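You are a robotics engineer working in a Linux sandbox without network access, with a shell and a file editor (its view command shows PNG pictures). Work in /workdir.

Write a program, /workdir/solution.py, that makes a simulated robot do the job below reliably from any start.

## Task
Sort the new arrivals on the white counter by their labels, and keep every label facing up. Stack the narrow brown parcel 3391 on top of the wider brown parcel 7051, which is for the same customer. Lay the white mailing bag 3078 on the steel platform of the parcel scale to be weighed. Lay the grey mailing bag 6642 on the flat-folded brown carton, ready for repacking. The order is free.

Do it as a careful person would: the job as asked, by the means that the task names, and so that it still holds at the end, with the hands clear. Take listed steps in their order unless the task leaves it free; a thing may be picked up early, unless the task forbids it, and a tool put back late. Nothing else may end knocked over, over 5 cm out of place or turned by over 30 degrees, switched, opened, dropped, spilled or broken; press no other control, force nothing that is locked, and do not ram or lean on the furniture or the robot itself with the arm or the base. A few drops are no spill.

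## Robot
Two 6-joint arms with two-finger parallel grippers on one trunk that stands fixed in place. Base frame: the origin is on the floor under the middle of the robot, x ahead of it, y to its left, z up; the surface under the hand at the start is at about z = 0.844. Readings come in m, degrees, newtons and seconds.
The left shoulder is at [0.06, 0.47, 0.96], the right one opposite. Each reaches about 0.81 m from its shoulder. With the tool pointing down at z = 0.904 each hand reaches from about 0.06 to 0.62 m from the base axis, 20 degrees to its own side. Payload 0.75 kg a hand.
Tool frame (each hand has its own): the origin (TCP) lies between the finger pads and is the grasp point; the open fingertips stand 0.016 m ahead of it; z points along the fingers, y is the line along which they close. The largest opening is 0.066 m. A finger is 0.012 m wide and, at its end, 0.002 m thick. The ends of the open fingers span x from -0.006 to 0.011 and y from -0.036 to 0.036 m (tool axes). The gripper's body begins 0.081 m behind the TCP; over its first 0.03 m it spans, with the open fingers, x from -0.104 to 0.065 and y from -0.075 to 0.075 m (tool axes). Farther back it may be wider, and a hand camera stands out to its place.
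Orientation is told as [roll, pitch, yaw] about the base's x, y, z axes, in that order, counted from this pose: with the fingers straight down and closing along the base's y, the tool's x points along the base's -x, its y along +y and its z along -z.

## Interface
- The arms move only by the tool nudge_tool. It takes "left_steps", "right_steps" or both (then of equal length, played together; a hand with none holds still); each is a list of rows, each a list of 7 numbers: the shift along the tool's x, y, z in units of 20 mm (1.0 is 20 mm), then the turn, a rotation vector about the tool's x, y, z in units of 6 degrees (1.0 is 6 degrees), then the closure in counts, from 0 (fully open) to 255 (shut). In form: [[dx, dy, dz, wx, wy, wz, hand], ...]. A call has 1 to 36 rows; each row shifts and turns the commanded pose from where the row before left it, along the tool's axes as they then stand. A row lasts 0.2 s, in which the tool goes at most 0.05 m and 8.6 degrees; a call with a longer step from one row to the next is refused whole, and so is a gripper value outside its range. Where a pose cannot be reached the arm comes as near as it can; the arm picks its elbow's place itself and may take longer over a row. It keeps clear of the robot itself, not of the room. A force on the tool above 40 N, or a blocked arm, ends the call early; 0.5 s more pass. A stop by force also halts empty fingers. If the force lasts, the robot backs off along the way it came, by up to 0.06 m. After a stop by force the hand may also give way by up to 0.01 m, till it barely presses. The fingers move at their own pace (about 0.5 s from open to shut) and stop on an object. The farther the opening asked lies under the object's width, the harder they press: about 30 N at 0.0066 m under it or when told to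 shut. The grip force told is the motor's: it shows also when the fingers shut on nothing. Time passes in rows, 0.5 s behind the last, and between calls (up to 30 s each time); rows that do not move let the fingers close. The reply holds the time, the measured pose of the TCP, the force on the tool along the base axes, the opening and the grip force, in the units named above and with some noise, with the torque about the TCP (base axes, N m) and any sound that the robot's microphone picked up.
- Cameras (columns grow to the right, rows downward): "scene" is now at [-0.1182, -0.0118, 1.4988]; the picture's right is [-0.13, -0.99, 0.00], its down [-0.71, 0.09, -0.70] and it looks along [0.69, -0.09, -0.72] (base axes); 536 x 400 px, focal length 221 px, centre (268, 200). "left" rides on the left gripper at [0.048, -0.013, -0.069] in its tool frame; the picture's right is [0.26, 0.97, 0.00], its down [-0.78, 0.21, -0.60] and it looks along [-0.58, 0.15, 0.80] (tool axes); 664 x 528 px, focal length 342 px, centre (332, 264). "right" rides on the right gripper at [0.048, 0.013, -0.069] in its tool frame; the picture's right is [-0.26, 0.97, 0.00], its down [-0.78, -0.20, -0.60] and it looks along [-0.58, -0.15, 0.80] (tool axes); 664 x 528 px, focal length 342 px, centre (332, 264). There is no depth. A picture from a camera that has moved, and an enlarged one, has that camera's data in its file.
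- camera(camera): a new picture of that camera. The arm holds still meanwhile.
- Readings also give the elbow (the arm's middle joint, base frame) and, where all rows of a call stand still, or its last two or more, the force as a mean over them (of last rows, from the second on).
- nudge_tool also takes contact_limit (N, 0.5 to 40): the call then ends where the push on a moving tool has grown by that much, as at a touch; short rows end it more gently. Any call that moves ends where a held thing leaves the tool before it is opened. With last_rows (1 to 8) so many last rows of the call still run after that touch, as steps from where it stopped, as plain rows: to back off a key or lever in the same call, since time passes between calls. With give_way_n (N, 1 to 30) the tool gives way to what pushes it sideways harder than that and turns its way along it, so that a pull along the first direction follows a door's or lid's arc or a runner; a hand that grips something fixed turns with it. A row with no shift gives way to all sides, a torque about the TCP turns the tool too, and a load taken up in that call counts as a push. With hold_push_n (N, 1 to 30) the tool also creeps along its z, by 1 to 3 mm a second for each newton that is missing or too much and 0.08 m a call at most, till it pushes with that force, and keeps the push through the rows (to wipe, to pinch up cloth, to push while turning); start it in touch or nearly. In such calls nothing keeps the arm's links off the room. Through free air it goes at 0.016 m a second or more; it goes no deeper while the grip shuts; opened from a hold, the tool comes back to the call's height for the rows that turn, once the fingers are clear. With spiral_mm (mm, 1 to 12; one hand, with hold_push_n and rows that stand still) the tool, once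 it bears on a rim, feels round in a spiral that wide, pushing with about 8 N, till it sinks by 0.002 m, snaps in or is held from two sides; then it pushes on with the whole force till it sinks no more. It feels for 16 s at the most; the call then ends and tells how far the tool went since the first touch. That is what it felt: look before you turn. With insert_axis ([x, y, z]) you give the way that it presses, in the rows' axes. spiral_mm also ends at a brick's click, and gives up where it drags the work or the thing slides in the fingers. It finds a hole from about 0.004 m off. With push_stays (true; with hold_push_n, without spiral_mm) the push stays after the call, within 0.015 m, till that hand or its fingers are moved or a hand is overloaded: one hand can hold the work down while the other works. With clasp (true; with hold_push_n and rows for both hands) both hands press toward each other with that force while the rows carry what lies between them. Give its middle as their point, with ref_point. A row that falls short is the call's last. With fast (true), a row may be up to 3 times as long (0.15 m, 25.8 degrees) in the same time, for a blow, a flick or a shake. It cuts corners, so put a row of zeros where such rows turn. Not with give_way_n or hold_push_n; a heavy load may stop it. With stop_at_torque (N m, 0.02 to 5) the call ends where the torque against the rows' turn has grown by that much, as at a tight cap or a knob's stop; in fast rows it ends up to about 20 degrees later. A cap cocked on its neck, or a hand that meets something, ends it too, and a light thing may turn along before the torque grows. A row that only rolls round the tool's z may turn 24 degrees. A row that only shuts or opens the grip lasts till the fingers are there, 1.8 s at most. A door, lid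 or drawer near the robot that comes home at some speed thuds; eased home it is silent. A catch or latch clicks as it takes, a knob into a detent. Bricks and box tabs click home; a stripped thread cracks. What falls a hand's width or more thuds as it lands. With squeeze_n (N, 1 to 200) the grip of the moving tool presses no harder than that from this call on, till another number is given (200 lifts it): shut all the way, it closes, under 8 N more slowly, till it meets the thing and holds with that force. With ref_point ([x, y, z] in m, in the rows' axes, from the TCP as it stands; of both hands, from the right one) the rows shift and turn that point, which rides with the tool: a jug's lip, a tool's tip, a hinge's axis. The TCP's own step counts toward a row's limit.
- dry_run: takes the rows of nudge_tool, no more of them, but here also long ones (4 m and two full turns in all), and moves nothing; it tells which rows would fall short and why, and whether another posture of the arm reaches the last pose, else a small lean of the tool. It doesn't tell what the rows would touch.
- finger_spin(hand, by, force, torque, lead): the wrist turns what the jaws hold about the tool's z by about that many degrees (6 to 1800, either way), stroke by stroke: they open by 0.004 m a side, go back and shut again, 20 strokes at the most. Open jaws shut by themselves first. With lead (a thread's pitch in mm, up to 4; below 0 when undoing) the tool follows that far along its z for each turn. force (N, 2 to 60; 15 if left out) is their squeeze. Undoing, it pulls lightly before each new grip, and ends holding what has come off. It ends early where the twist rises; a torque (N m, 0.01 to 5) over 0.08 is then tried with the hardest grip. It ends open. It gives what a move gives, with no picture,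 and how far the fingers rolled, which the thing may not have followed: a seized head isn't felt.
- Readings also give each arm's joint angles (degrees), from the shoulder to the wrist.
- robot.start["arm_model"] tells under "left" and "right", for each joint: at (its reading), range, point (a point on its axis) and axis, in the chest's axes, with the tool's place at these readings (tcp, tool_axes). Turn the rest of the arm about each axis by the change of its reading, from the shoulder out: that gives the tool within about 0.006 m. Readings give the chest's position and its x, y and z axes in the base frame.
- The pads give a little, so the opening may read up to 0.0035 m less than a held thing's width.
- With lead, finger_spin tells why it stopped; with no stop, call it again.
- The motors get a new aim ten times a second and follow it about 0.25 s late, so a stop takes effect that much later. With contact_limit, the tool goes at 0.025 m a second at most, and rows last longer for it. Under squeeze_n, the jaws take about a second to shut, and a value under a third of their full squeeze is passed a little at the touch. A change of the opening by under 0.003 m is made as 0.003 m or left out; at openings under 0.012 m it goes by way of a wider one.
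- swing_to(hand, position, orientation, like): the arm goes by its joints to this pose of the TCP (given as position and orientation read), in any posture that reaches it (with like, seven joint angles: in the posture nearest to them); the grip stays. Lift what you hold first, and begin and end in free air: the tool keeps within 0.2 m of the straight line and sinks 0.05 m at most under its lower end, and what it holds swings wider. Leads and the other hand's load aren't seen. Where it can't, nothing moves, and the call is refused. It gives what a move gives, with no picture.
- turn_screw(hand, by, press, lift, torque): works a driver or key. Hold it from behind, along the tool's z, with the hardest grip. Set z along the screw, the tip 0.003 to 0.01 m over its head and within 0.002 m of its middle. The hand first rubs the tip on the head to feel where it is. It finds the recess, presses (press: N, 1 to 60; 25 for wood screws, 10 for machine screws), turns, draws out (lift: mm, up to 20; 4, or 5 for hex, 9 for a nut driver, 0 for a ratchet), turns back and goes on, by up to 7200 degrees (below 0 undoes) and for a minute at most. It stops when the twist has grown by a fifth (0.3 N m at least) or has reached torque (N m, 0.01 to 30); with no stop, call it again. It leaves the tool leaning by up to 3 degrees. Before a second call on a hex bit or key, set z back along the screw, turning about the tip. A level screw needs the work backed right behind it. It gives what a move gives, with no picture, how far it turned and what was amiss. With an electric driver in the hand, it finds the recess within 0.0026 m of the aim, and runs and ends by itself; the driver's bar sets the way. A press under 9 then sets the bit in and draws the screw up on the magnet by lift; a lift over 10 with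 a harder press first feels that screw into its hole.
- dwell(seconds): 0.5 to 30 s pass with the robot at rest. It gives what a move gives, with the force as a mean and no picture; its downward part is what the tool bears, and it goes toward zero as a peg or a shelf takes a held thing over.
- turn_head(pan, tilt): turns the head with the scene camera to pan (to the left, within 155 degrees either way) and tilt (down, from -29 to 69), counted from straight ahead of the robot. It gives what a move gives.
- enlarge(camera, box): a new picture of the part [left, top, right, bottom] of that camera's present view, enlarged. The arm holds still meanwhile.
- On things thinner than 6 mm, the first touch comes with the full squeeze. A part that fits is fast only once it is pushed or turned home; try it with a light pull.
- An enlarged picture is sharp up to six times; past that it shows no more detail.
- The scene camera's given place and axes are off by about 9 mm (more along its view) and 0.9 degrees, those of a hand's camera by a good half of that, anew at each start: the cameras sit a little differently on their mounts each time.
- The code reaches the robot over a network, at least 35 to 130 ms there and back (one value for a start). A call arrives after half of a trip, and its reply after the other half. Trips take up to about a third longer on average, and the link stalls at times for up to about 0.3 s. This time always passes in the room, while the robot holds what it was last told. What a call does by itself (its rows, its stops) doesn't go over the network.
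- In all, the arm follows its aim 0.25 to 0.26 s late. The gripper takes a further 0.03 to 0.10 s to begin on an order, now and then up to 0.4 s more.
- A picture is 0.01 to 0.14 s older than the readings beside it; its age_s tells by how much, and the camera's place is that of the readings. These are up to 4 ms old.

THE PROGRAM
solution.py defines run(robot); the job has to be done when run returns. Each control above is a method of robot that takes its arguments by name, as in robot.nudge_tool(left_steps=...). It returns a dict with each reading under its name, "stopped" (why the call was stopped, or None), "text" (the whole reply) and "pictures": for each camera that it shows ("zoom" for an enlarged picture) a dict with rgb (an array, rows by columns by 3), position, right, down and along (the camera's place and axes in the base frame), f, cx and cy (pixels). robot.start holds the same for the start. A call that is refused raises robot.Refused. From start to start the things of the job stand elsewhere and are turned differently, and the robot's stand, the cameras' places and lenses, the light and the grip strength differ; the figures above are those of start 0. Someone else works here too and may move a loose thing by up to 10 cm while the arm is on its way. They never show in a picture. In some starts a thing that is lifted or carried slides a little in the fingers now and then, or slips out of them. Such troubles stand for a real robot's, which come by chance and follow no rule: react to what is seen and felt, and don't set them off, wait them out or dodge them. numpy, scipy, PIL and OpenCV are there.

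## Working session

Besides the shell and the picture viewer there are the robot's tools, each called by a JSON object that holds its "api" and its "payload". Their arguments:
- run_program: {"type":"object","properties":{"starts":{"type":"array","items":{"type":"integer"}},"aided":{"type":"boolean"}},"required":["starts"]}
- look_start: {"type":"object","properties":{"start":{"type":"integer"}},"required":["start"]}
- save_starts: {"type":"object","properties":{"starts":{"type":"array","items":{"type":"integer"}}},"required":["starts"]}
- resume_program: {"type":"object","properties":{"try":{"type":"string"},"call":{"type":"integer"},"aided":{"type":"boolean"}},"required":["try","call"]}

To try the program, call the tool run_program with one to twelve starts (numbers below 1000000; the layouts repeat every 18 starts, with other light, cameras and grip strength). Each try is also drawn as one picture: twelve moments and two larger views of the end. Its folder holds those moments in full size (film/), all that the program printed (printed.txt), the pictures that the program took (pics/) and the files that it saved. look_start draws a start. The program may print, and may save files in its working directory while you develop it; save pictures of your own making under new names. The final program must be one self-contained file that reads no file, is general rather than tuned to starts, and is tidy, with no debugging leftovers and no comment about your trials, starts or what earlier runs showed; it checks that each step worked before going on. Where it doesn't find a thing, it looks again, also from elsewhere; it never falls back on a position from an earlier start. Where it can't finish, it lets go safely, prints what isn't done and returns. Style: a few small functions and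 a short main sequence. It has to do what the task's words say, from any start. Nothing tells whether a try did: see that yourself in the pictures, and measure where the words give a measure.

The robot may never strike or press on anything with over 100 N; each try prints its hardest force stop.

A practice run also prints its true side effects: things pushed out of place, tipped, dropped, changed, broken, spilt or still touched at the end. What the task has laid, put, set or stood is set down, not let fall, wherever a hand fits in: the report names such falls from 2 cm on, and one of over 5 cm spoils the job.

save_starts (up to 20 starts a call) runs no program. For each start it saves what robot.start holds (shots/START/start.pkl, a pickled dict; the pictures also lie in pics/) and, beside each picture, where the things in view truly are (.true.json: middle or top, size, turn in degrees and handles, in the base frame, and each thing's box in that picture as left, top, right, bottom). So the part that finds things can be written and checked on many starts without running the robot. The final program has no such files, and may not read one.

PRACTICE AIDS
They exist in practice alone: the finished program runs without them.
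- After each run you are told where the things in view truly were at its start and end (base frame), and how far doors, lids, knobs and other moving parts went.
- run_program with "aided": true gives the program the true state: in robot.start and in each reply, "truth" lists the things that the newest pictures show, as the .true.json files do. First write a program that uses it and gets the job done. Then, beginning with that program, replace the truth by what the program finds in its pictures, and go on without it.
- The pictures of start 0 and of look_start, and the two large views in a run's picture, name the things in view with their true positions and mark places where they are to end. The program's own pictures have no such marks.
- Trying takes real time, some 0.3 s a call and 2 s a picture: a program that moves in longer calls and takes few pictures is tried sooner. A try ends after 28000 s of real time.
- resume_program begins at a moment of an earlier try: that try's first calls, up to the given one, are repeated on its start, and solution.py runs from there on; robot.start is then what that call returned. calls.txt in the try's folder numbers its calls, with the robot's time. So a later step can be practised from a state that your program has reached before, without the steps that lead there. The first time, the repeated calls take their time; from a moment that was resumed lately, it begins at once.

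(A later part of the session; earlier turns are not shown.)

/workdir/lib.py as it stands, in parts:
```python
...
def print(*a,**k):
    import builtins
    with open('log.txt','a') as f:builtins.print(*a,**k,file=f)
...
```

View /workdir/runs/074_start505/film.png

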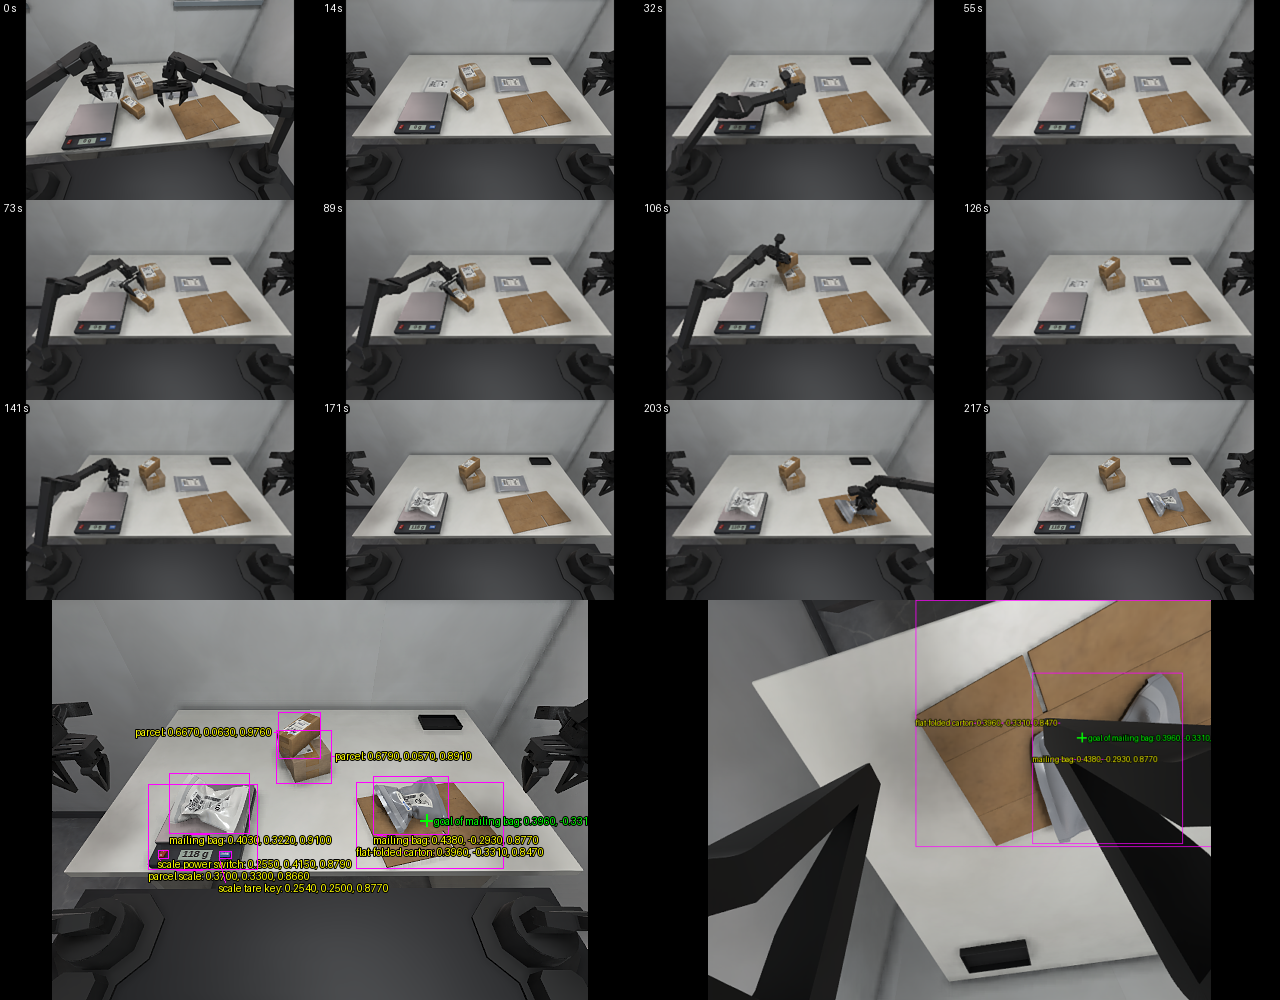

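View /workdir/runs/075_start521/film.png

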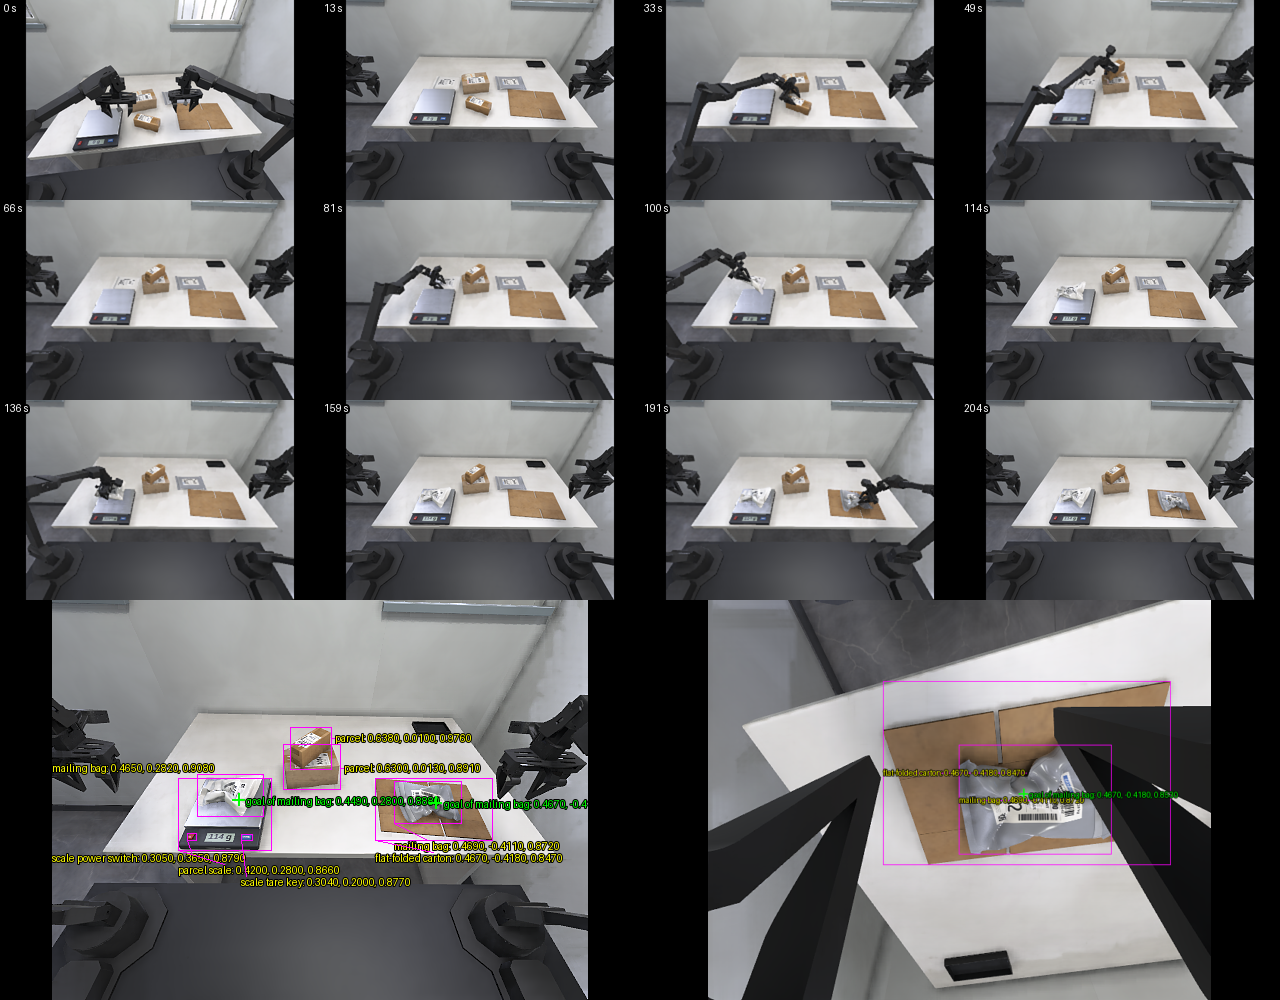

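```bash
cd /workdir && cat solution.py | sed -n 1,400p
```

```text
"""Sort the parcels and mailing bags on the counter, keeping their labels up."""
from collections import Counter, namedtuple
from contextlib import suppress

import cv2
import numpy as np
from scipy.optimize import differential_evolution
from scipy.spatial.transform import Rotation

UP = np.array([0.0, 0.0, 1.0])
COUNTER = 0.844
PLATFORM = COUNTER + 0.044
# From the middle of the scale's platform to the row of its keys and display.
KEYS_AHEAD = 0.145

# Length, width and height; the label's size, place on the top and turn.
Box = namedtuple("Box", "size label")
NARROW = Box((0.164, 0.0595, 0.074), ((0.0877, 0.0506), (0.0146, 0.0004), -2.9))
WIDE = Box((0.199, 0.139, 0.094), ((0.13, 0.075), (-0.004, 0.021), -1.5))
CARTON = Box((0.36, 0.26, 0.006), None)
STACKED = COUNTER + WIDE.size[2]
# How high a bag's label lies, before and after the bag has been pinched.
FLAT_BAG, CREASED_BAG = 0.026, 0.042
# A pinched bag hangs less far than this under the hand.
CARRY = 0.17
# How much of a laid bag's label has to show, in square metres; less will do after each smoothing.
OPEN_LABEL = (0.0056, 0.0044, 0.0036)

# The middle of a thing's top, and the heading of its long side in degrees.
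Place = namedtuple("Place", "point yaw")
# A bag's label: where it is, how white the film round it is, and how much of it shows in square metres.
Label = namedtuple("Label", "place whiteness area")

SHOULDERS = {"left": np.array([0.06, 0.47, 0.96]), "right": np.array([0.06, -0.47, 0.96])}
PARKED = {side: shoulder + [0.21, 0.0, 0.16] for side, shoulder in SHOULDERS.items()}
FINGERS_DOWN = np.diag([-1.0, 1.0, -1.0])
UPPER_ARM, FOREARM, HAND = 0.306, 0.3, 0.2
# From shoulder to wrist. Past the easy reach the joints' friction begins to read as a large force.
EASY_REACH, FULL_REACH = 0.582, 0.594
# Outline of an open fingertip in tool axes, beginning at its inner corner.
FINGERTIP = np.array([[0.006, 0.033, 0.016], [-0.004, 0.033, 0.016], [0.0, 0.045, 0.0], [0.0108, 0.0385, -0.0027]])
# The narrow parcel is gripped this far under its top and this far short of its middle.
GRIP_DEPTH, GRIP_SHORT = 0.018, 0.022
# One entry for each attempt at the parcel: how far to its side the fingers are aimed.
SIDESTEPS = (0.0, 0.0, 0.0, 0.002, -0.002, 0.004, -0.004)


class Setback(Exception):
    """A step did not work; the job has to be looked at afresh."""


class ForceStop(Setback):
    """A move was stopped by the force on the tool."""


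# ---------------------------------------------------------------- geometry

def turned(roll, pitch, yaw):
    return Rotation.from_euler("xyz", np.stack([roll, pitch, yaw], axis=-1), degrees=True).as_matrix()


def direction(heading):
    return turned(0, 0, heading)[:, 0]


def bearing(vector):
    return np.degrees(np.arctan2(vector[1], vector[0]))


def wrapped(angle, period=360):
    return (angle + period / 2) % period - period / 2


def apart(a, b):
    return np.hypot(*(a - b)[:2])


def lies_on(thing, support, tolerance):
    return bool(thing and support) and apart(thing.point, support.point) < tolerance


def wrist(side, point, axes):
    """The wrist's place, counted from the shoulder."""
    return point - HAND * axes[:, 2] - SHOULDERS[side]


def awkwardness(side, point, axes):
    """A cost for poses that are out of reach, or have the wrist nearly straight or fully bent."""
    arm = wrist(side, point, axes)
    span = min(np.linalg.norm(arm), FULL_REACH)
    droop = np.arccos((FOREARM ** 2 + span ** 2 - UPPER_ARM ** 2) / (2 * FOREARM * span))
    slope = np.arctan2(arm[2], np.hypot(*arm[:2])) - droop
    bend = np.degrees(np.arccos((direction(bearing(arm)) * np.cos(slope) + UP * np.sin(slope)) @ axes[:, 2]))
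    stretch = 100 * (np.linalg.norm(arm) - span) + 40 * max(span - EASY_REACH, 0)
    return stretch + max(25 - bend, bend - 100, 0) / 12


# ---------------------------------------------------------------- seeing

def disc(width):
    return cv2.getStructuringElement(cv2.MORPH_ELLIPSE, (width, width))


class View:
    """A picture with its geometry; shift corrects the camera's given place, and no arm shows where clear is set."""

    def __init__(self, picture, shift=0.0, clear=False):
        self.eye = np.array(picture["position"]) + shift
        self.axes = np.array([picture["right"], picture["down"], picture["along"]])
        self.f, self.centre = picture["f"], np.array([picture["cx"], picture["cy"]])
        self.rgb = cv2.GaussianBlur(picture["rgb"].astype(np.float32), (0, 0), 0.8) + 15
        self.grey = self.rgb.mean(axis=2)
        # Warmth is 0 on white and grey, over 0.2 on card, and unknown on black things such as the arms.
        self.warmth = np.log(self.rgb[..., 0] / self.rgb[..., 2])
        self.warmth -= np.percentile(self.warmth[self.grey >= np.percentile(self.grey, 60)], 35)
        black = (self.grey < 0.38 * np.percentile(self.grey, 90)) & (self.warmth < 0.2)
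        black = cv2.morphologyEx(np.uint8(black & np.logical_not(clear)), cv2.MORPH_OPEN, disc(13))
        self.warmth[cv2.dilate(black, disc(5)) > 0] = np.nan

    def pixel(self, points):
        local = (points - self.eye) @ self.axes.T
        return self.centre + self.f * local[..., :2] / np.maximum(local[..., 2:], 1e-3)

    def ray(self, pixel):
        return np.append((pixel - self.centre) / self.f, 1.0) @ self.axes

    def at_height(self, point, z):
        """What lies at height z on the line of sight through a point."""
        return self.eye + (point - self.eye) * (z - self.eye[2]) / (point[2] - self.eye[2])

    def read(self, layer, points):
        """The layer's values where a table of points shows; NaN out of view."""
        where = self.pixel(points).astype(np.float32)
        return cv2.remap(np.float32(layer), where, None, cv2.INTER_LINEAR, borderValue=np.nan)


def outline(size, middle=(0.0, 0.0), turn=0.0):
    """Points round a level rectangle, and the outward direction at each."""
    points, outward = [], []
    for axis, count in ((0, 4), (1, 8)):
        for sign in (-1, 1):
            for along in (np.arange(count) + 0.5) / count - 0.5:
                points.append(np.roll([sign / 2, along], axis) * size[:2])
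                outward.append(np.roll([sign, 0.0], axis))
    level = turned(0, 0, turn)[:, :2].T
    return np.array(points) @ level + [*middle, 0.0], np.array(outward) @ level


def likeness(view, box, poses, gaps):
    """How well a box shows at each pose (middle of the top, roll, pitch, yaw), 1 at the most.

    It is browner inside its silhouette than outside, and browner round its label than on it.
    """
    axes = turned(*poses[:, 3:].T).transpose(0, 2, 1)
    points, outward = (part @ axes for part in outline(box.size))
    points += poses[:, None, :3]
    side_shows = ((view.eye - points) * outward).sum(axis=2, keepdims=True) > 0
    points -= side_shows * box.size[2] * axes[:, None, 2]
    if box.label:
        rim, away = (part @ axes for part in outline(*box.label))
        points, outward = np.hstack([points, rim + poses[:, None, :3]]), np.hstack([outward, -away])
    steps = [view.read(view.warmth, points - gap * outward) - view.read(view.warmth, points + gap * outward)
             for gap in gaps]
    return np.tanh(np.nan_to_num(steps) / 0.2).mean(axis=(0, 2))


def fit(view, box, guess, spread, grain, batches=8):
    """The pose within guess +- spread at which a box shows best, and its likeness there."""
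    guess, spread = np.array(guess, float), np.array(spread, float)

    def misfit(offsets, gaps=(grain, 3 * grain, 8 * grain)):
        return -likeness(view, box, guess + spread * offsets.T, gaps)

    trials = np.random.default_rng(0).uniform(-1, 1, (batches, 2000, 6))
    rough = np.concatenate([misfit(batch.T, [8 * grain]) for batch in trials])
    best = differential_evolution(misfit, [(-1, 1)] * 6, init=np.vstack(trials)[np.argsort(rough)[:60]], seed=0,
                                  strategy="randtobest1bin", recombination=0.9, maxiter=120, tol=0.001,
                                  vectorized=True, updating="deferred", polish=False)
    return guess + spread * best.x, -best.fun


def search(view, box, top, slack, near=None):
    """The best level pose of a box with its top near a height, anywhere in reach or near a point."""
    middle, spread = ((0.54, 0.0), (0.34, 0.55)) if near is None else (near[:2], (0.13, 0.13))
    random = np.random.default_rng(0)
    poses = [*middle, top, 0, 0, 0] + random.uniform(-1, 1, (30, 2000, 6)) * [*spread, 0, 0, 0, 180]
    rough = np.concatenate([likeness(view, box, batch, [0.016]) for batch in poses])
    poses = np.vstack(poses)[np.argsort(-rough)[:200]]
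    for stride in np.geomspace(1, 0.15, 12):
        trials = poses + stride * random.normal(size=(10, *poses.shape)) * [0.012, 0.012, 0, 0, 0, 9]
        trials[0] = poses
        scores = likeness(view, box, np.vstack(trials), (0.004, 0.012)).reshape(len(trials), -1)
        poses = trials[scores.argmax(axis=0), np.arange(len(poses))]
    best = poses[scores.max(axis=0).argmax()]
    both_ways = [fit(view, box, best + [0, 0, 0, 0, 0, flip], [0.05, 0.04, slack, 0, 0, 10], 0.0015, 4)
                 for flip in (0, 180)]
    return max(both_ways, key=lambda found: found[1])


def find_box(view, box, least, bases=(COUNTER,), near=None):
    """The place of a box that stands on one of the given heights, or None."""
    place = None
    for top in np.add(bases, box.size[2]):
        pose, score = search(view, box, top, 0.006, near)
        if score > least:
            place, least = Place(view.at_height(pose[:3], top), pose[5]), score
    return place


def find_wide(view, narrow):
    """The wide parcel, or None. Under the narrow one, which hides its label, it is told by its outline alone."""
    if not narrow or narrow.point[2] < STACKED:
        return find_box(view, WIDE, 0.38)
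    under = [*narrow.point[:2], STACKED, 0, 0, 0]
    pose, score = fit(view, Box(WIDE.size, None), under, [0.07, 0.07, 0.006, 0, 0, 90], 0.0015)
    return Place(view.at_height(pose[:3], STACKED), pose[5]) if score > 0.3 else None


def spots(view, mask, z):
    """The middles, at height z, of the patches in a mask."""
    _, _, stats, middles = cv2.connectedComponentsWithStats(cv2.morphologyEx(np.uint8(mask), cv2.MORPH_CLOSE, disc(7)))
    return [view.at_height(view.eye + view.ray(m), z) for m in middles[1:][stats[1:, cv2.CC_STAT_AREA] > 120]]


def find_platform(view):
    """The scale's platform, which lies behind its red switch and its blue tare key; else None."""
    red = view.rgb[..., 0] > 1.75 * view.rgb[..., 1]
    blue = np.log(view.rgb[..., 2] / view.rgb[..., 0]) - np.log(np.median(view.rgb[..., 2] / view.rgb[..., 0])) > 0.4
    for switch in spots(view, red, PLATFORM - 0.01):
        for key in spots(view, blue, PLATFORM - 0.01):
            if abs(apart(switch, key) - 0.165) < 0.015:
                yaw = bearing(switch - key)
                return Place((switch + key) / 2 + KEYS_AHEAD * direction(yaw - 90) + 0.01 * UP, yaw)
    return None


def printed_patches(view, plan):
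    """Masks over a plan of the counter, one for each patch of print, the largest first."""
    textured = cv2.cornerMinEigenVal(np.log(view.grey), 7) > 0.018 ** 2
    ink = view.grey < 0.78 * cv2.morphologyEx(view.grey, cv2.MORPH_CLOSE, disc(9))
    by_arm = cv2.dilate(np.uint8(np.isnan(view.warmth)), disc(11)) > 0
    printed = np.uint8(view.read(textured & (cv2.dilate(np.uint8(ink), disc(11)) > 0) & ~by_arm, plan) > 0.5)
    printed = cv2.morphologyEx(cv2.morphologyEx(printed, cv2.MORPH_CLOSE, disc(13)), cv2.MORPH_OPEN, disc(13))
    _, patches, stats, _ = cv2.connectedComponentsWithStats(printed)
    areas = stats[1:, cv2.CC_STAT_AREA]
    return [patches == index + 1 for index in np.argsort(-areas) if areas[index] > 400]


def bag_labels(view):
    """The labels that face up on bags, the largest first."""
    x, y = np.mgrid[0.15:0.9:0.002, -0.7:0.7:0.002]
    plan = np.dstack([x, y, np.full_like(x, COUNTER + FLAT_BAG)])
    grey, warmth = view.read(view.grey, plan), view.read(view.warmth, plan)
    labels = []
    for label in printed_patches(view, plan):
        ring = cv2.dilate(np.uint8(label), disc(27)) > cv2.dilate(np.uint8(label), disc(11))
        shade = grey / np.nanpercentile(grey[label], 85)
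        film = ring & (warmth < 0.17) & (shade > 0.35)
        if film.sum() < 0.25 * ring.sum():
            continue
        share = film.sum() / np.isfinite(warmth[ring]).sum()
        tint = np.median(warmth[film]) - np.nanmedian(warmth[label])
        middle, (length, width), yaw = cv2.minAreaRect(np.float32(plan[label][:, :2]))
        place = Place(np.append(middle, plan[0, 0, 2]), yaw + 90 * (width > length))
        # Card shows round the label of a bunched bag as round a parcel's; grey film is then told by its blue tint.
        on_bag = share > 0.7 or share > 0.35 and -0.12 < tint < -0.04
        if on_bag and not any(lies_on(place, other.place, 0.12) for other in labels):
            labels.append(Label(place, np.median(shade[film]) + 2 * tint, label.sum() * 0.002 ** 2))
    return labels


def find_bags(view, other_print):
    """The bags by their colour; print at the other points is none of theirs."""
    labels = [label for label in bag_labels(view)
              if all(apart(view.at_height(label.place.point, point[2]), point) > 0.07 for point in other_print)]
    labels = sorted(labels[:2], key=lambda label: label.whiteness)
    if len(labels) == 2:
        return {"grey": labels[0].place, "white": labels[1].place}
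    return {"white" if label.whiteness > 0.85 else "grey": label.place for label in labels}


def find_bag_near(view, bag, least_area=0.0):
    places = [Place(view.at_height(label.place.point, bag.point[2]), bag.yaw)
              for label in bag_labels(view) if label.area > least_area]
    return next((place for place in places if lies_on(place, bag, 0.14)), None)


def find_things(view, creased):
    """All things of the job; `creased` holds the heading of each bag that has been pinched."""
    narrow = find_box(view, NARROW, 0.55, (COUNTER, STACKED))
    wide = find_wide(view, narrow)
    platform = find_platform(view)
    display = [platform.point + KEYS_AHEAD * direction(platform.yaw + 90)] if platform else []
    bags = find_bags(view, display + [parcel.point for parcel in (narrow, wide) if parcel])
    for colour in bags.keys() & creased.keys():
        low, high = (Place(view.at_height(bags[colour].point, z + CREASED_BAG), creased[colour])
                     for z in (COUNTER, PLATFORM))
        bags[colour] = high if lies_on(high, platform, 0.12) else low
    return {"narrow": narrow, "wide": wide, "white": bags.get("white"), "platform": platform,
            "grey": bags.get("grey"), "carton": find_box(view, CARTON, 0.5)}


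def stitch(tiles, f=900.0, size=(1600, 780)):
    """Join enlarged parts of one camera's view into one sharp picture."""
    cx, cy = size[0] / 2, size[1] / 2
    rgb = np.zeros((size[1], size[0], 3), np.uint8)
    for tile in tiles:
        k = f / tile["f"]
        warp = np.array([[k, 0, cx - k * tile["cx"]], [0, k, cy - k * tile["cy"]]])
        cv2.warpAffine(tile["rgb"], warp, size, dst=rgb, borderMode=cv2.BORDER_TRANSPARENT)
    return dict(tiles[0], rgb=rgb, f=f, cx=cx, cy=cy)


def fingertip_error(view, brightest, point, axes):
    """How far a hand's camera sees the open fingertips from where they are, in the base frame."""
    grey = np.float32(np.clip(brightest, 70, 140))
    rays = []
    for sign in (-1, 1):
        corners = view.pixel(point + (FINGERTIP * [1, sign, 1]) @ axes.T)
        wedge = np.full((41, 41), 255, np.uint8)
        cv2.fillConvexPoly(wedge, cv2.convexHull(np.int32(16 * (corners - corners[0] + 20))), 0, cv2.LINE_AA, 4)
        left, top = np.int32(corners[0]) - 90
        match = cv2.matchTemplate(grey[top:top + 180, left:left + 180], np.float32(wedge), cv2.TM_CCOEFF)
        rays.append(view.ray(np.add(cv2.minMaxLoc(match)[3], (left + 20, top + 20))))
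    depths = np.linalg.lstsq(np.column_stack([-rays[0], rays[1]]), 2 * FINGERTIP[0, 1] * axes[:, 1], rcond=None)[0]
    return view.eye + depths @ rays / 2 - point - axes @ (FINGERTIP[0] * [1, 0, 1])


class Head:
    """The scene camera."""

    def __init__(self, robot):
        self.robot, self.shift, self.plain = robot, np.zeros(3), None

    def turn(self, pan, tilt):
        self.robot.turn_head(pan=pan, tilt=tilt)
        self.plain = View(self.robot.camera(camera="scene")["pictures"]["scene"])

    def tile(self, pixel):
        half = self.plain.f * np.array([0.28, 0.209])
        pixel = np.clip(pixel, half, 2 * self.plain.centre - half)
        box = [int(edge) for edge in (*(pixel - half), *(pixel + half))]
        return self.robot.enlarge(camera="scene", box=box)["pictures"]["zoom"]

    def glance(self, point):
        return View(self.tile(self.plain.pixel(point - self.shift)), self.shift)

    def panorama(self):
        """A sharp view of the counter, with the camera's distance corrected by the carton's known size."""
        picture = stitch([self.tile(self.plain.centre + self.plain.f * np.array([u, v]))
                          for v in (-0.2, 0.2) for u in (-0.53, 0, 0.53)])
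        top = COUNTER + CARTON.size[2]
        pose, score = search(View(picture, self.shift), CARTON, top, 0.04)
        if score > 0.6:
            self.shift = self.shift + self.plain.axes[2] * (top - pose[2]) / self.plain.axes[2, 2]
        return View(picture, self.shift)


# ---------------------------------------------------------------- moving

class Arm:
    """One arm: aim and aim_axes are its commanded pose, point and axes the measured one."""

    def __init__(self, robot, side):
        self.robot, self.side, self.reach = robot, side, EASY_REACH
        self.closure, self.taken_at = 0, None
        self.note(robot.start)
        self.aim, self.aim_axes = self.point, self.axes
        self.brightest = robot.start["pictures"][side]["rgb"].max(axis=2)

    def note(self, reply):
        self.point = np.array(reply[f"{self.side}_position"])
        self.axes = turned(*reply[f"{self.side}_orientation"]) @ FINGERS_DOWN
        self.gap = reply[f"{self.side}_finger_gap"]

    def play(self, rows, **options):
        for first in range(0, len(rows), 36):
            steps = [[*map(float, row), self.closure] for row in rows[first:first + 36]]
            reply = self.robot.nudge_tool(**{f"{self.side}_steps": steps}, **options)
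            self.note(reply)
            if reply["stopped"] or any("out of reach" in key for key in reply):
                self.aim, self.aim_axes = self.point, self.axes
            if reply["stopped"]:
                if "left the tool" in reply["stopped"]:
                    self.taken_at = None
                raise (ForceStop if "force" in reply["stopped"] else Setback)(reply["stopped"])

    def reachable(self, point, axes):
        """The point, drawn level toward the shoulder as far as the arm's reach demands."""
        arm = wrist(self.side, point, axes)
        excess = np.hypot(*arm[:2]) - np.sqrt(self.reach ** 2 - arm[2] ** 2)
        return point - max(excess, 0.0) * direction(bearing(arm))

    def stretch_for(self, point, axes):
        """Go past the easy reach, as far as this pose needs it."""
        self.reach = np.clip(np.linalg.norm(wrist(self.side, point, axes)), EASY_REACH, FULL_REACH)

    def glide(self, point, axes, step):
        """Command a straight move, bent where it would leave the arm's reach."""
        turn = Rotation.from_matrix(self.aim_axes.T @ axes).as_rotvec()
```

```bash
cd /workdir && cat solution.py | sed -n 400,780p
```

```text
        turn = Rotation.from_matrix(self.aim_axes.T @ axes).as_rotvec()
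        count = 1 + int(max(np.linalg.norm(point - self.aim) / step, np.degrees(np.linalg.norm(turn)) / 5.5))
        rows = []
        for goal in np.linspace(self.aim, point, count + 1)[1:]:
            ahead = self.aim_axes @ Rotation.from_rotvec(turn / count).as_matrix()
            goal = self.reachable(goal, ahead)
            rows.append([*((goal - self.aim) @ self.aim_axes / 0.02), *(np.degrees(turn) / count / 6)])
            self.aim, self.aim_axes = goal, ahead
        self.play(rows)

    def move(self, point, axes=None, step=0.028):
        """Glide; where the arm is stopped nearly straight, go on once more with the elbow bent further."""
        axes = self.aim_axes if axes is None else axes
        try:
            self.glide(point, axes, step)
        except ForceStop:
            if np.linalg.norm(wrist(self.side, self.point, self.axes)) < self.reach - 0.02:
                raise
            self.reach -= 0.01
            self.glide(point, axes, step)

    def trim(self, point, axes, tolerance, tries=4):
        """Take out what sag and friction leave between the measured pose and the wanted one."""
        for _ in range(tries):
            error = self.reachable(point, axes) - self.point
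            if np.linalg.norm(error) < tolerance:
                break
            self.move(self.aim + 0.8 * error, axes, 0.015)

    def go(self, point, axes=None, tolerance=0.006):
        self.move(point, axes)
        self.trim(point, self.aim_axes, tolerance)

    def shut(self, squeeze):
        self.closure, self.taken_at = 255, (self.point, self.aim_axes)
        self.play([np.zeros(6)] * 3, squeeze_n=squeeze)

    def open(self):
        self.closure, self.taken_at = 0, None
        self.play([np.zeros(6)] * 3)

    def touch_down(self, lowest, press):
        """Sink in small steps, down to a height at most; tells whether something held the hand up before.

        That shows in that the hand lags by `press` metres, and followed less than half of the last such stretch.
        """
        heights, span = [self.point[2]], round(press / 0.004)
        while self.point[2] > lowest:
            try:
                self.glide(self.aim - 0.004 * UP, self.aim_axes, 0.01)
            except ForceStop:
                return True
            heights.append(self.point[2])
            lagging = self.point[2] - self.aim[2] > press
            if lagging and len(heights) > span and heights[-1 - span] - heights[-1] < press / 2:
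                return True
        return False

    def let_go(self):
        """Put back whatever the hand still holds, open it and lift it clear."""
        with suppress(Setback):
            if self.taken_at:
                point, axes = self.taken_at
                self.go(np.array([*point[:2], self.point[2]]), axes)
                self.move(point + 0.01 * UP, step=0.01)
                self.touch_down(point[2] - 0.02, 0.008)
        with suppress(Setback):
            self.open()
            self.move(np.array([*self.aim[:2], max(self.aim[2], 1.07)]), step=0.015)

    def park(self):
        self.reach = EASY_REACH
        self.move(PARKED[self.side], FINGERS_DOWN)

    def learn_fingers(self):
        """Show the camera its black fingers against several backgrounds, on the way aside."""
        for point in np.linspace(self.aim, PARKED[self.side], 4)[1:]:
            self.move(point, FINGERS_DOWN)
            self.look()

    def look(self):
        """The view of the hand's camera, placed by where the open fingertips show in it."""
        picture = self.robot.camera(camera=self.side)["pictures"][self.side]
        self.brightest = np.maximum(self.brightest, picture["rgb"].max(axis=2))
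        error = fingertip_error(View(picture), self.brightest, self.point, self.axes)
        return View(picture, -error, self.brightest > 110)


# ---------------------------------------------------------------- the parcel

def leaning(heading, lean):
    """Tool axes with the fingers closing across a heading and leaning toward it."""
    return turned(0, -lean, heading) @ FINGERS_DOWN


def grip_point(top, heading):
    return top - GRIP_DEPTH * UP - GRIP_SHORT * direction(heading)


def stacking_pose(side, lean, wide):
    """Cost and heading of the best way to hold the narrow parcel over the wide one."""
    ways = []
    for heading in bearing(wide.point - SHOULDERS[side]) + np.arange(-60, 61, 4):
        over = grip_point(wide.point + (NARROW.size[2] + 0.03) * UP, heading)
        askew = abs(wrapped(heading - wide.yaw, 180))
        ways.append((awkwardness(side, over, leaning(heading, lean)) + askew / 120, heading))
    return min(ways)


def plan_stacking(narrow, wide):
    """The arm, heading and lean that suit both the picking and the stacking."""
    plans = []
    for side, shoulder in SHOULDERS.items():
        for lean in range(20, 51, 5):
            stacking = stacking_pose(side, lean, wide)[0]
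            for heading in (narrow.yaw, narrow.yaw + 180):
                twist = abs(wrapped(heading - bearing(narrow.point - shoulder)))
                picking = awkwardness(side, grip_point(narrow.point, heading) + 0.05 * UP, leaning(heading, lean))
                plans.append((stacking + 2 * picking + abs(lean - 30) / 40 + (twist / 100) ** 4, side, heading, lean))
    return min(plans)[1:]


def line_up(arm, narrow, heading, lean, sidestep):
    """Steer the open fingers astride the parcel by the hand's camera; gives its place by this arm's readings.

    Each correction ends in the same straight descent, so that friction bears the same way as on the way in.
    """
    pose = np.array([*narrow.point, 0, 0, narrow.yaw])
    facing = wrapped(heading - narrow.yaw)
    axes, tips_ahead = leaning(heading, lean), FINGERTIP[0, 2] * np.sin(np.radians(lean))
    aim = grip_point(narrow.point, heading) + 0.09 * UP - 0.02 * direction(heading)
    arm.move(aim + 0.08 * UP, axes)
    arm.look()
    for attempt in range(8):
        arm.move(aim + 0.035 * UP, axes)
        arm.move(aim, step=0.012)
        if arm.point[2] - arm.aim[2] > 0.014:
            raise Setback("a finger landed on the narrow parcel")
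        spread = [0.015, 0.015, 0.01, 8, 8, 5] if attempt else [0.04, 0.04, 0.02, 9, 9, 10]
        pose, score = fit(arm.look(), NARROW, pose * [1, 1, 1, 0, 0, 1], spread, 0.0006 if attempt < 2 else 0.0004)
        if score < 0.3:
            raise Setback("the narrow parcel is not under the hand")
        level = turned(0, 0, pose[5] + facing)
        tips = arm.point + FINGERTIP[0, 2] * arm.axes[:, 2]
        offset = (tips - pose[:3]) @ turned(*pose[3:]) @ turned(0, 0, facing)
        error = [tips_ahead - GRIP_SHORT, sidestep, 0.01 if attempt else 0.022] - offset
        if attempt > 1 and abs(error[0]) < 0.006 and abs(error[1]) < 0.0003 * (attempt + 1) and error[2] > -0.008:
            return Place(tips - level @ offset, pose[5] + facing)
        if attempt < 2:
            axes = turned(*np.clip(pose[3:5], -5, 5), pose[5]) @ leaning(facing, lean)
        aim = arm.aim + level @ error
        arm.stretch_for(aim, axes)
    raise Setback("the fingers would not line up with the narrow parcel")


def pick_parcel(arm, parcel):
    if arm.touch_down(parcel.point[2] - GRIP_DEPTH + 0.002, 0.016):
        raise Setback("a finger landed on the narrow parcel")
    arm.shut(squeeze=20)
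    if not 0.05 < arm.gap < 0.064:
        raise Setback("the fingers did not shut on the narrow parcel")


def stack_parcel(arms, head, narrow, wide, earlier):
    side, heading, lean = plan_stacking(narrow, wide)
    arm = arms[side]
    parcel = line_up(arm, narrow, heading, lean, SIDESTEPS[earlier])
    # The same parcel as the head sees it tells how far the head's camera is off.
    seen = find_box(head.glance(parcel.point), NARROW, 0.45, [narrow.point[2] - NARROW.size[2]], parcel.point)
    if lies_on(narrow, seen, 0.015):
        seen = narrow
    # Where the head cannot confirm it, a large difference may instead mean that the parcel has been moved.
    if lies_on(parcel, seen or narrow, 0.06 if seen or earlier else 0.04):
        head_error = (parcel.point - (seen or narrow).point) * [1, 1, 0]
        head.shift, wide = head.shift + head_error, Place(wide.point + head_error, wide.yaw)
    pick_parcel(arm, parcel)
    # Where the TCP is and how the tool stands, told from the middle of the parcel's top.
    offset = (arm.point - parcel.point) @ turned(0, 0, parcel.yaw)
    hold = turned(0, 0, -parcel.yaw) @ arm.aim_axes
    height = arm.point[2] + STACKED + NARROW.size[2] - narrow.point[2]
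    arm.move(arm.aim + 0.04 * UP, step=0.01)
    arm.go(np.array([*arm.point[:2], height + 0.035]))
    arm.reach = FULL_REACH
    for _ in range(3):
        yaw = turned(0, 0, stacking_pose(side, lean, wide)[1])
        goal = np.array([*(wide.point + yaw @ offset)[:2], height])
        arm.move(goal + (0.03 + arm.aim[2] - arm.point[2]) * UP, yaw @ hold, 0.02)
        arm.trim(goal + 0.03 * UP, yaw @ hold, 0.005)
        seen = find_box(head.glance(wide.point), WIDE, 0.32, near=wide.point)
        if not seen or lies_on(wide, seen, 0.015):
            break
        wide = seen
    if apart(arm.point, goal) > 0.035:
        raise Setback("the wide parcel is out of reach")
    arm.move(goal + 0.014 * UP, step=0.008)
    if not arm.touch_down(height - 0.025, 0.008):
        raise Setback("the narrow parcel met nothing to stand on")
    arm.open()
    arm.move(arm.aim + 0.07 * UP - 0.02 * yaw[:, 0], step=0.012)


# ---------------------------------------------------------------- the bags

def bag_directions(side, bag):
    """Along a bag, away from the shoulder; and across it, away from the robot."""
    outward = bearing(bag.point - SHOULDERS[side])
    return direction(outward + wrapped(bag.yaw - outward, 180)), direction(wrapped(bag.yaw + 90, 180))


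def pinching_pose(side, bag, short):
    """The pose that pinches a bag `short` of its middle, leaning and turned no more than the reach demands."""
    along, across = bag_directions(side, bag)
    point, heading = bag.point - short * across, bearing(along)
    ways = [(awkwardness(side, point + 0.006 * UP, leaning(heading + askew, lean)) + lean / 60 + abs(askew) / 20,
             heading + askew, lean) for askew in range(-90, 91, 10) for lean in range(0, 46, 3)]
    axes = leaning(*min(ways)[1:])
    return point - FINGERTIP[0, 2] * axes[:, 2] * [1, 1, 0], axes


def hover_over_bag(arm, head, bag, short):
    """Bring the open hand over the bag, following it if it has been moved; gives its place by this arm's readings."""
    for _ in range(3):
        point, axes = pinching_pose(arm.side, bag, short)
        arm.move(point + 0.12 * UP, axes)
        arm.look()
        arm.move(point + 0.05 * UP, step=0.015)
        seen = find_bag_near(head.glance(bag.point), bag)
        if not seen or lies_on(bag, seen, 0.035):
            break
        bag = seen
    seen = find_bag_near(arm.look(), bag)
    if not lies_on(bag, seen, 0.06):
        return bag
    # The hand's camera sees only part of the label's length, but all of its width.
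    across = bag_directions(arm.side, bag)[1]
    return Place(bag.point + (seen.point - bag.point) @ across * across, bag.yaw)


def pinch_bag(arm, bag, short):
    """Pinch up a fold of the bag, `short` of its middle toward its near long edge."""
    for nearer in (0.0, 0.008):
        point, axes = pinching_pose(arm.side, bag, short + nearer)
        for height, step in ((0.085, 0.015), (0.05, 0.015), (0.0, 0.01)):
            arm.move(point + height * UP, axes, step)
        arm.touch_down(COUNTER - 0.01, 0.012)
        # Fingers that stay high stand on the bag's contents, where they would catch only a thin fold.
        if arm.point[2] < bag.point[2] - 0.002:
            break
    arm.shut(squeeze=30)


def lay_bag(arm, head, bag, target, find_target):
    """Carry a lifted bag over its place, and lower it so that its hanging side is swept out flat."""
    along, across = bag_directions(arm.side, bag)
    offset = (arm.taken_at[0] - bag.point) * [1, 1, 0] + 0.008 * along
    for _ in range(3):
        arm.move(target.point + offset + 0.085 * across + CARRY * UP, step=0.018)
        seen = find_target(head.glance(target.point - [0.04, 0, 0]))
        if not seen or lies_on(target, seen, 0.015):
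            break
        target = seen
    for beyond, height in ((0.075, 0.13), (-0.008, 0.078), (0.018, 0.04)):
        arm.move(target.point + offset + beyond * across + height * UP, step=0.012)


def rise_from_bag(arm, head, laid, least_area):
    """Lift the open hand; tells whether enough of the bag's label shows, and stays behind as the hand goes on."""
    seen = []
    for lift in (0.125, 0.155):
        arm.move(np.array([*arm.aim[:2], laid.point[2] + lift]))
        seen.append(find_bag_near(head.glance(laid.point), laid, least_area))
    return lies_on(*seen, 0.02)


def smooth_bag(arm, laid, heading, surface):
    """Sink the shut fingers into the bag's crease and spread them along its length."""
    arm.closure = 255
    arm.move(laid.point + 0.1 * UP, leaning(heading, 0))
    arm.move(laid.point, step=0.012)
    arm.touch_down(surface + 0.022, 0.008)
    arm.open()


def leave_bag(arm, head, bag, support):
    """Let go of the bag; one that stays bunched, tilted or caught on a finger is smoothed out."""
    across = bag_directions(arm.side, bag)[1]
    laid = Place(arm.aim + 0.022 * across, bag.yaw)
    arm.open()
    for least_area in OPEN_LABEL:
        if rise_from_bag(arm, head, laid, least_area):
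            return
        smooth_bag(arm, laid, bearing(across), support.point[2])
    arm.move(arm.aim + 0.15 * UP)


def move_bag(arms, head, colour, bag, support, creased, earlier):
    def find_support(view):
        return find_platform(view) if colour == "white" else find_box(view, CARTON, 0.4, near=support.point)

    arm = arms["left" if bag.point[1] + support.point[1] > 0 else "right"]
    flat = colour not in creased
    short = 0.044 + 0.004 * earlier if flat else 0.028
    bag = hover_over_bag(arm, head, bag, short)
    pinch_bag(arm, bag, short)
    creased[colour] = bag.yaw
    arm.move(np.array([*arm.aim[:2], support.point[2] + CARRY + 0.01]), step=0.012)
    if arm.gap < 0.003 and lies_on(bag, find_bag_near(head.glance(bag.point), bag), 0.04):
        arm.open()
        if flat:
            del creased[colour]
        raise Setback(f"the fingers missed the {colour} bag")
    lay_bag(arm, head, bag, support, find_support)
    leave_bag(arm, head, bag, support)


# ---------------------------------------------------------------- the job

# Each thing, what it belongs on, and how far from that one's middle it may lie.
JOBS = {"narrow": ("wide", 0.035), "white": ("platform", 0.06), "grey": ("carton", 0.08)}
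WORDS = {"narrow": "parcel 3391 is not stacked on parcel 7051", "white": "bag 3078 is not on the scale",
         "grey": "bag 6642 is not on the folded carton"}
ATTEMPTS = len(SIDESTEPS)


def views(arms, head):
    """Views of the counter: ahead, with the head turned, and from each hand."""
    for pan, tilt in ((0, 47), (20, 44), (-20, 44)):
        head.turn(pan, tilt)
        yield head.panorama()
    for arm in arms.values():
        arm.move(np.array([0.36, 0.45 * SHOULDERS[arm.side][1], 1.2]), FINGERS_DOWN)
        view = arm.look()
        arm.park()
        yield view


def survey(arms, head, creased):
    """Where the things are, with the arms out of the way; None for those that show in no view."""
    for arm in arms.values():
        arm.park()
    things = {}
    for view in views(arms, head):
        things = {name: things.get(name) or place for name, place in find_things(view, creased).items()}
        if all(things.values()):
            break
    return things


def work_on(arms, head, name, things, creased, earlier):
    thing, support = things[name], things[JOBS[name][0]]
    if name == "narrow":
        stack_parcel(arms, head, thing, support, earlier)
    else:
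        move_bag(arms, head, name, thing, support, creased, earlier)


def run(robot):
    arms = {side: Arm(robot, side) for side in SHOULDERS}
    head, attempts, creased, undone = Head(robot), Counter(), {}, list(JOBS)
    for arm in arms.values():
        with suppress(Setback, robot.Refused):
            arm.learn_fingers()
    for _ in range(len(JOBS) * ATTEMPTS + 1):
        try:
            things = survey(arms, head, creased)
            undone = [name for name, (support, slack) in JOBS.items()
                      if not lies_on(things[name], things[support], slack)]
            doable = [name for name in undone if things[name] and things[JOBS[name][0]] and attempts[name] < ATTEMPTS]
            if not doable:
                break
            attempts[doable[0]] += 1
            work_on(arms, head, doable[0], things, creased, attempts[doable[0]] - 1)
        except (Setback, robot.Refused) as why:
            print(f"Looking again: {why}")
            for arm in arms.values():
                arm.let_go()
    print("Not done: " + "; ".join(WORDS[name] for name in undone) if undone else "All sorted.")
```

```bash
cd /workdir && sed -n 70,135p runs/075_start521/calls.txt | tr '\n' ';' ; echo; python3 - <<'E'
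import cv2,numpy as np
d='runs/075_start521/film/'
ims=[cv2.imread(d+n) for n in ('06_100s.png','07_114s.png','08_136s.png')]
print([i.shape for i in ims])
h,w=ims[0].shape[:2]
out=np.hstack([cv2.resize(i[int(.2*h):int(.7*h),int(.1*w):int(.6*w)],None,fx=2,fy=2,interpolation=cv2.INTER_CUBIC) for i in ims])
cv2.imwrite('v/slip521.png',out)
E
md5sum solution.py runs/075_start530/solution.py runs/074_start504/solution.py; grep -nE "open\(.+\)|pickle|truth|imwrite|#D" solution.py
```

```text
70 67.3 s enlarge;71 67.5 s enlarge;72 74.7 s nudge_tool;73 74.8 s camera;74 76.7 s nudge_tool;75 76.8 s enlarge;76 77.0 s camera;77 78.3 s nudge_tool;78 79.5 s nudge_tool;79 81.3 s nudge_tool;80 82.1 s nudge_tool;81 82.9 s nudge_tool;82 83.7 s nudge_tool;83 85.8 s nudge_tool;84 87.0 s nudge_tool;85 88.8 s nudge_tool;86 89.6 s nudge_tool;87 90.4 s nudge_tool;88 91.2 s nudge_tool;89 94.1 s nudge_tool;90 98.3 s nudge_tool;91 100.1 s nudge_tool;92 100.2 s enlarge;93 102.2 s nudge_tool;94 103.8 s nudge_tool;95 105.4 s nudge_tool;96 106.6 s nudge_tool;97 107.4 s nudge_tool;98 111.6 s nudge_tool;99 112.5 s nudge_tool;100 113.6 s turn_head;101 113.7 s camera;102 113.8 s enlarge;103 113.9 s enlarge;104 114.0 s enlarge;105 114.1 s enlarge;106 114.3 s enlarge;107 114.4 s enlarge;108 121.2 s nudge_tool;109 121.3 s camera;110 122.9 s nudge_tool;111 123.0 s enlarge;112 123.2 s camera;113 124.5 s nudge_tool;114 125.7 s nudge_tool;115 127.5 s nudge_tool;116 128.3 s nudge_tool;117 129.1 s nudge_tool;118 129.9 s nudge_tool;119 130.7 s nudge_tool;120 131.6 s nudge_tool;121 132.4 s nudge_tool;122 133.2 s nudge_tool;123 134.0 s nudge_tool;124 134.8 s nudge_tool;125 135.6 s nudge_tool;126 138.1 s nudge_tool;127 141.7 s nudge_tool;128 143.1 s nudge_tool;129 143.2 s enlarge;130 144.7 s nudge_tool;131 147.1 s nudge_tool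;132 148.5 s nudge_tool;133 150.1 s nudge_tool;134 151.7 s nudge_tool;135 151.8 s enlarge;
[(400, 640, 3), (400, 640, 3), (400, 640, 3)]
569708c3e350c70b8165fab24e49065a  solution.py
569708c3e350c70b8165fab24e49065a  runs/075_start530/solution.py
569708c3e350c70b8165fab24e49065a  runs/074_start504/solution.py
437:    def open(self):
```

View /workdir/v/slip521.png

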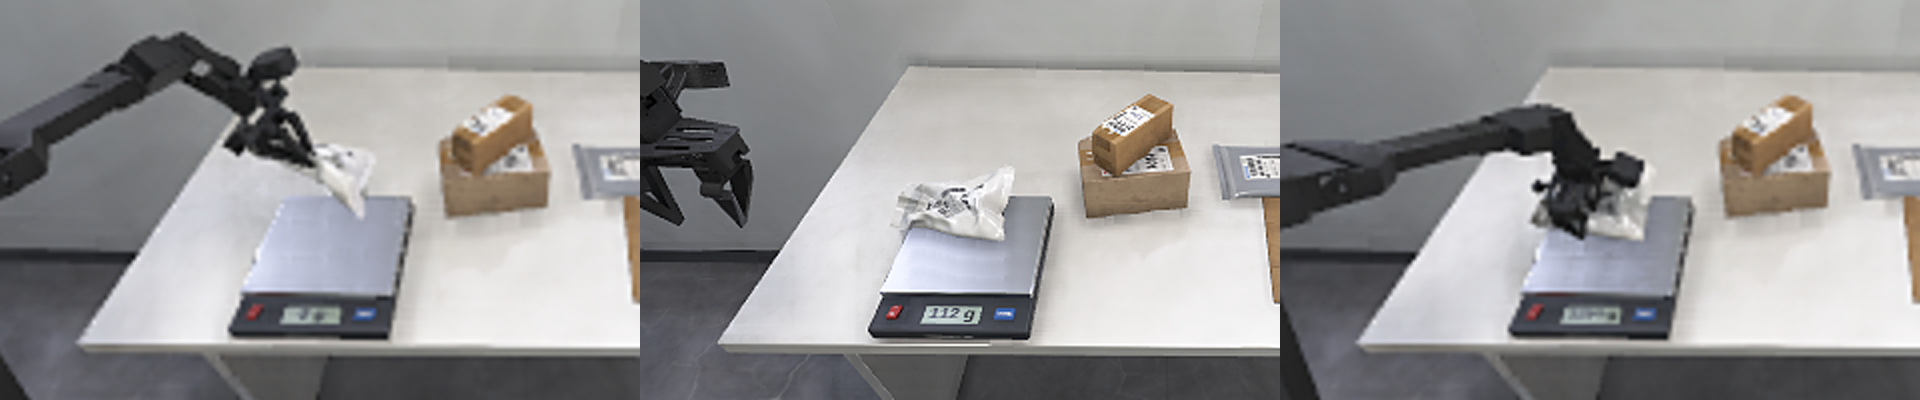

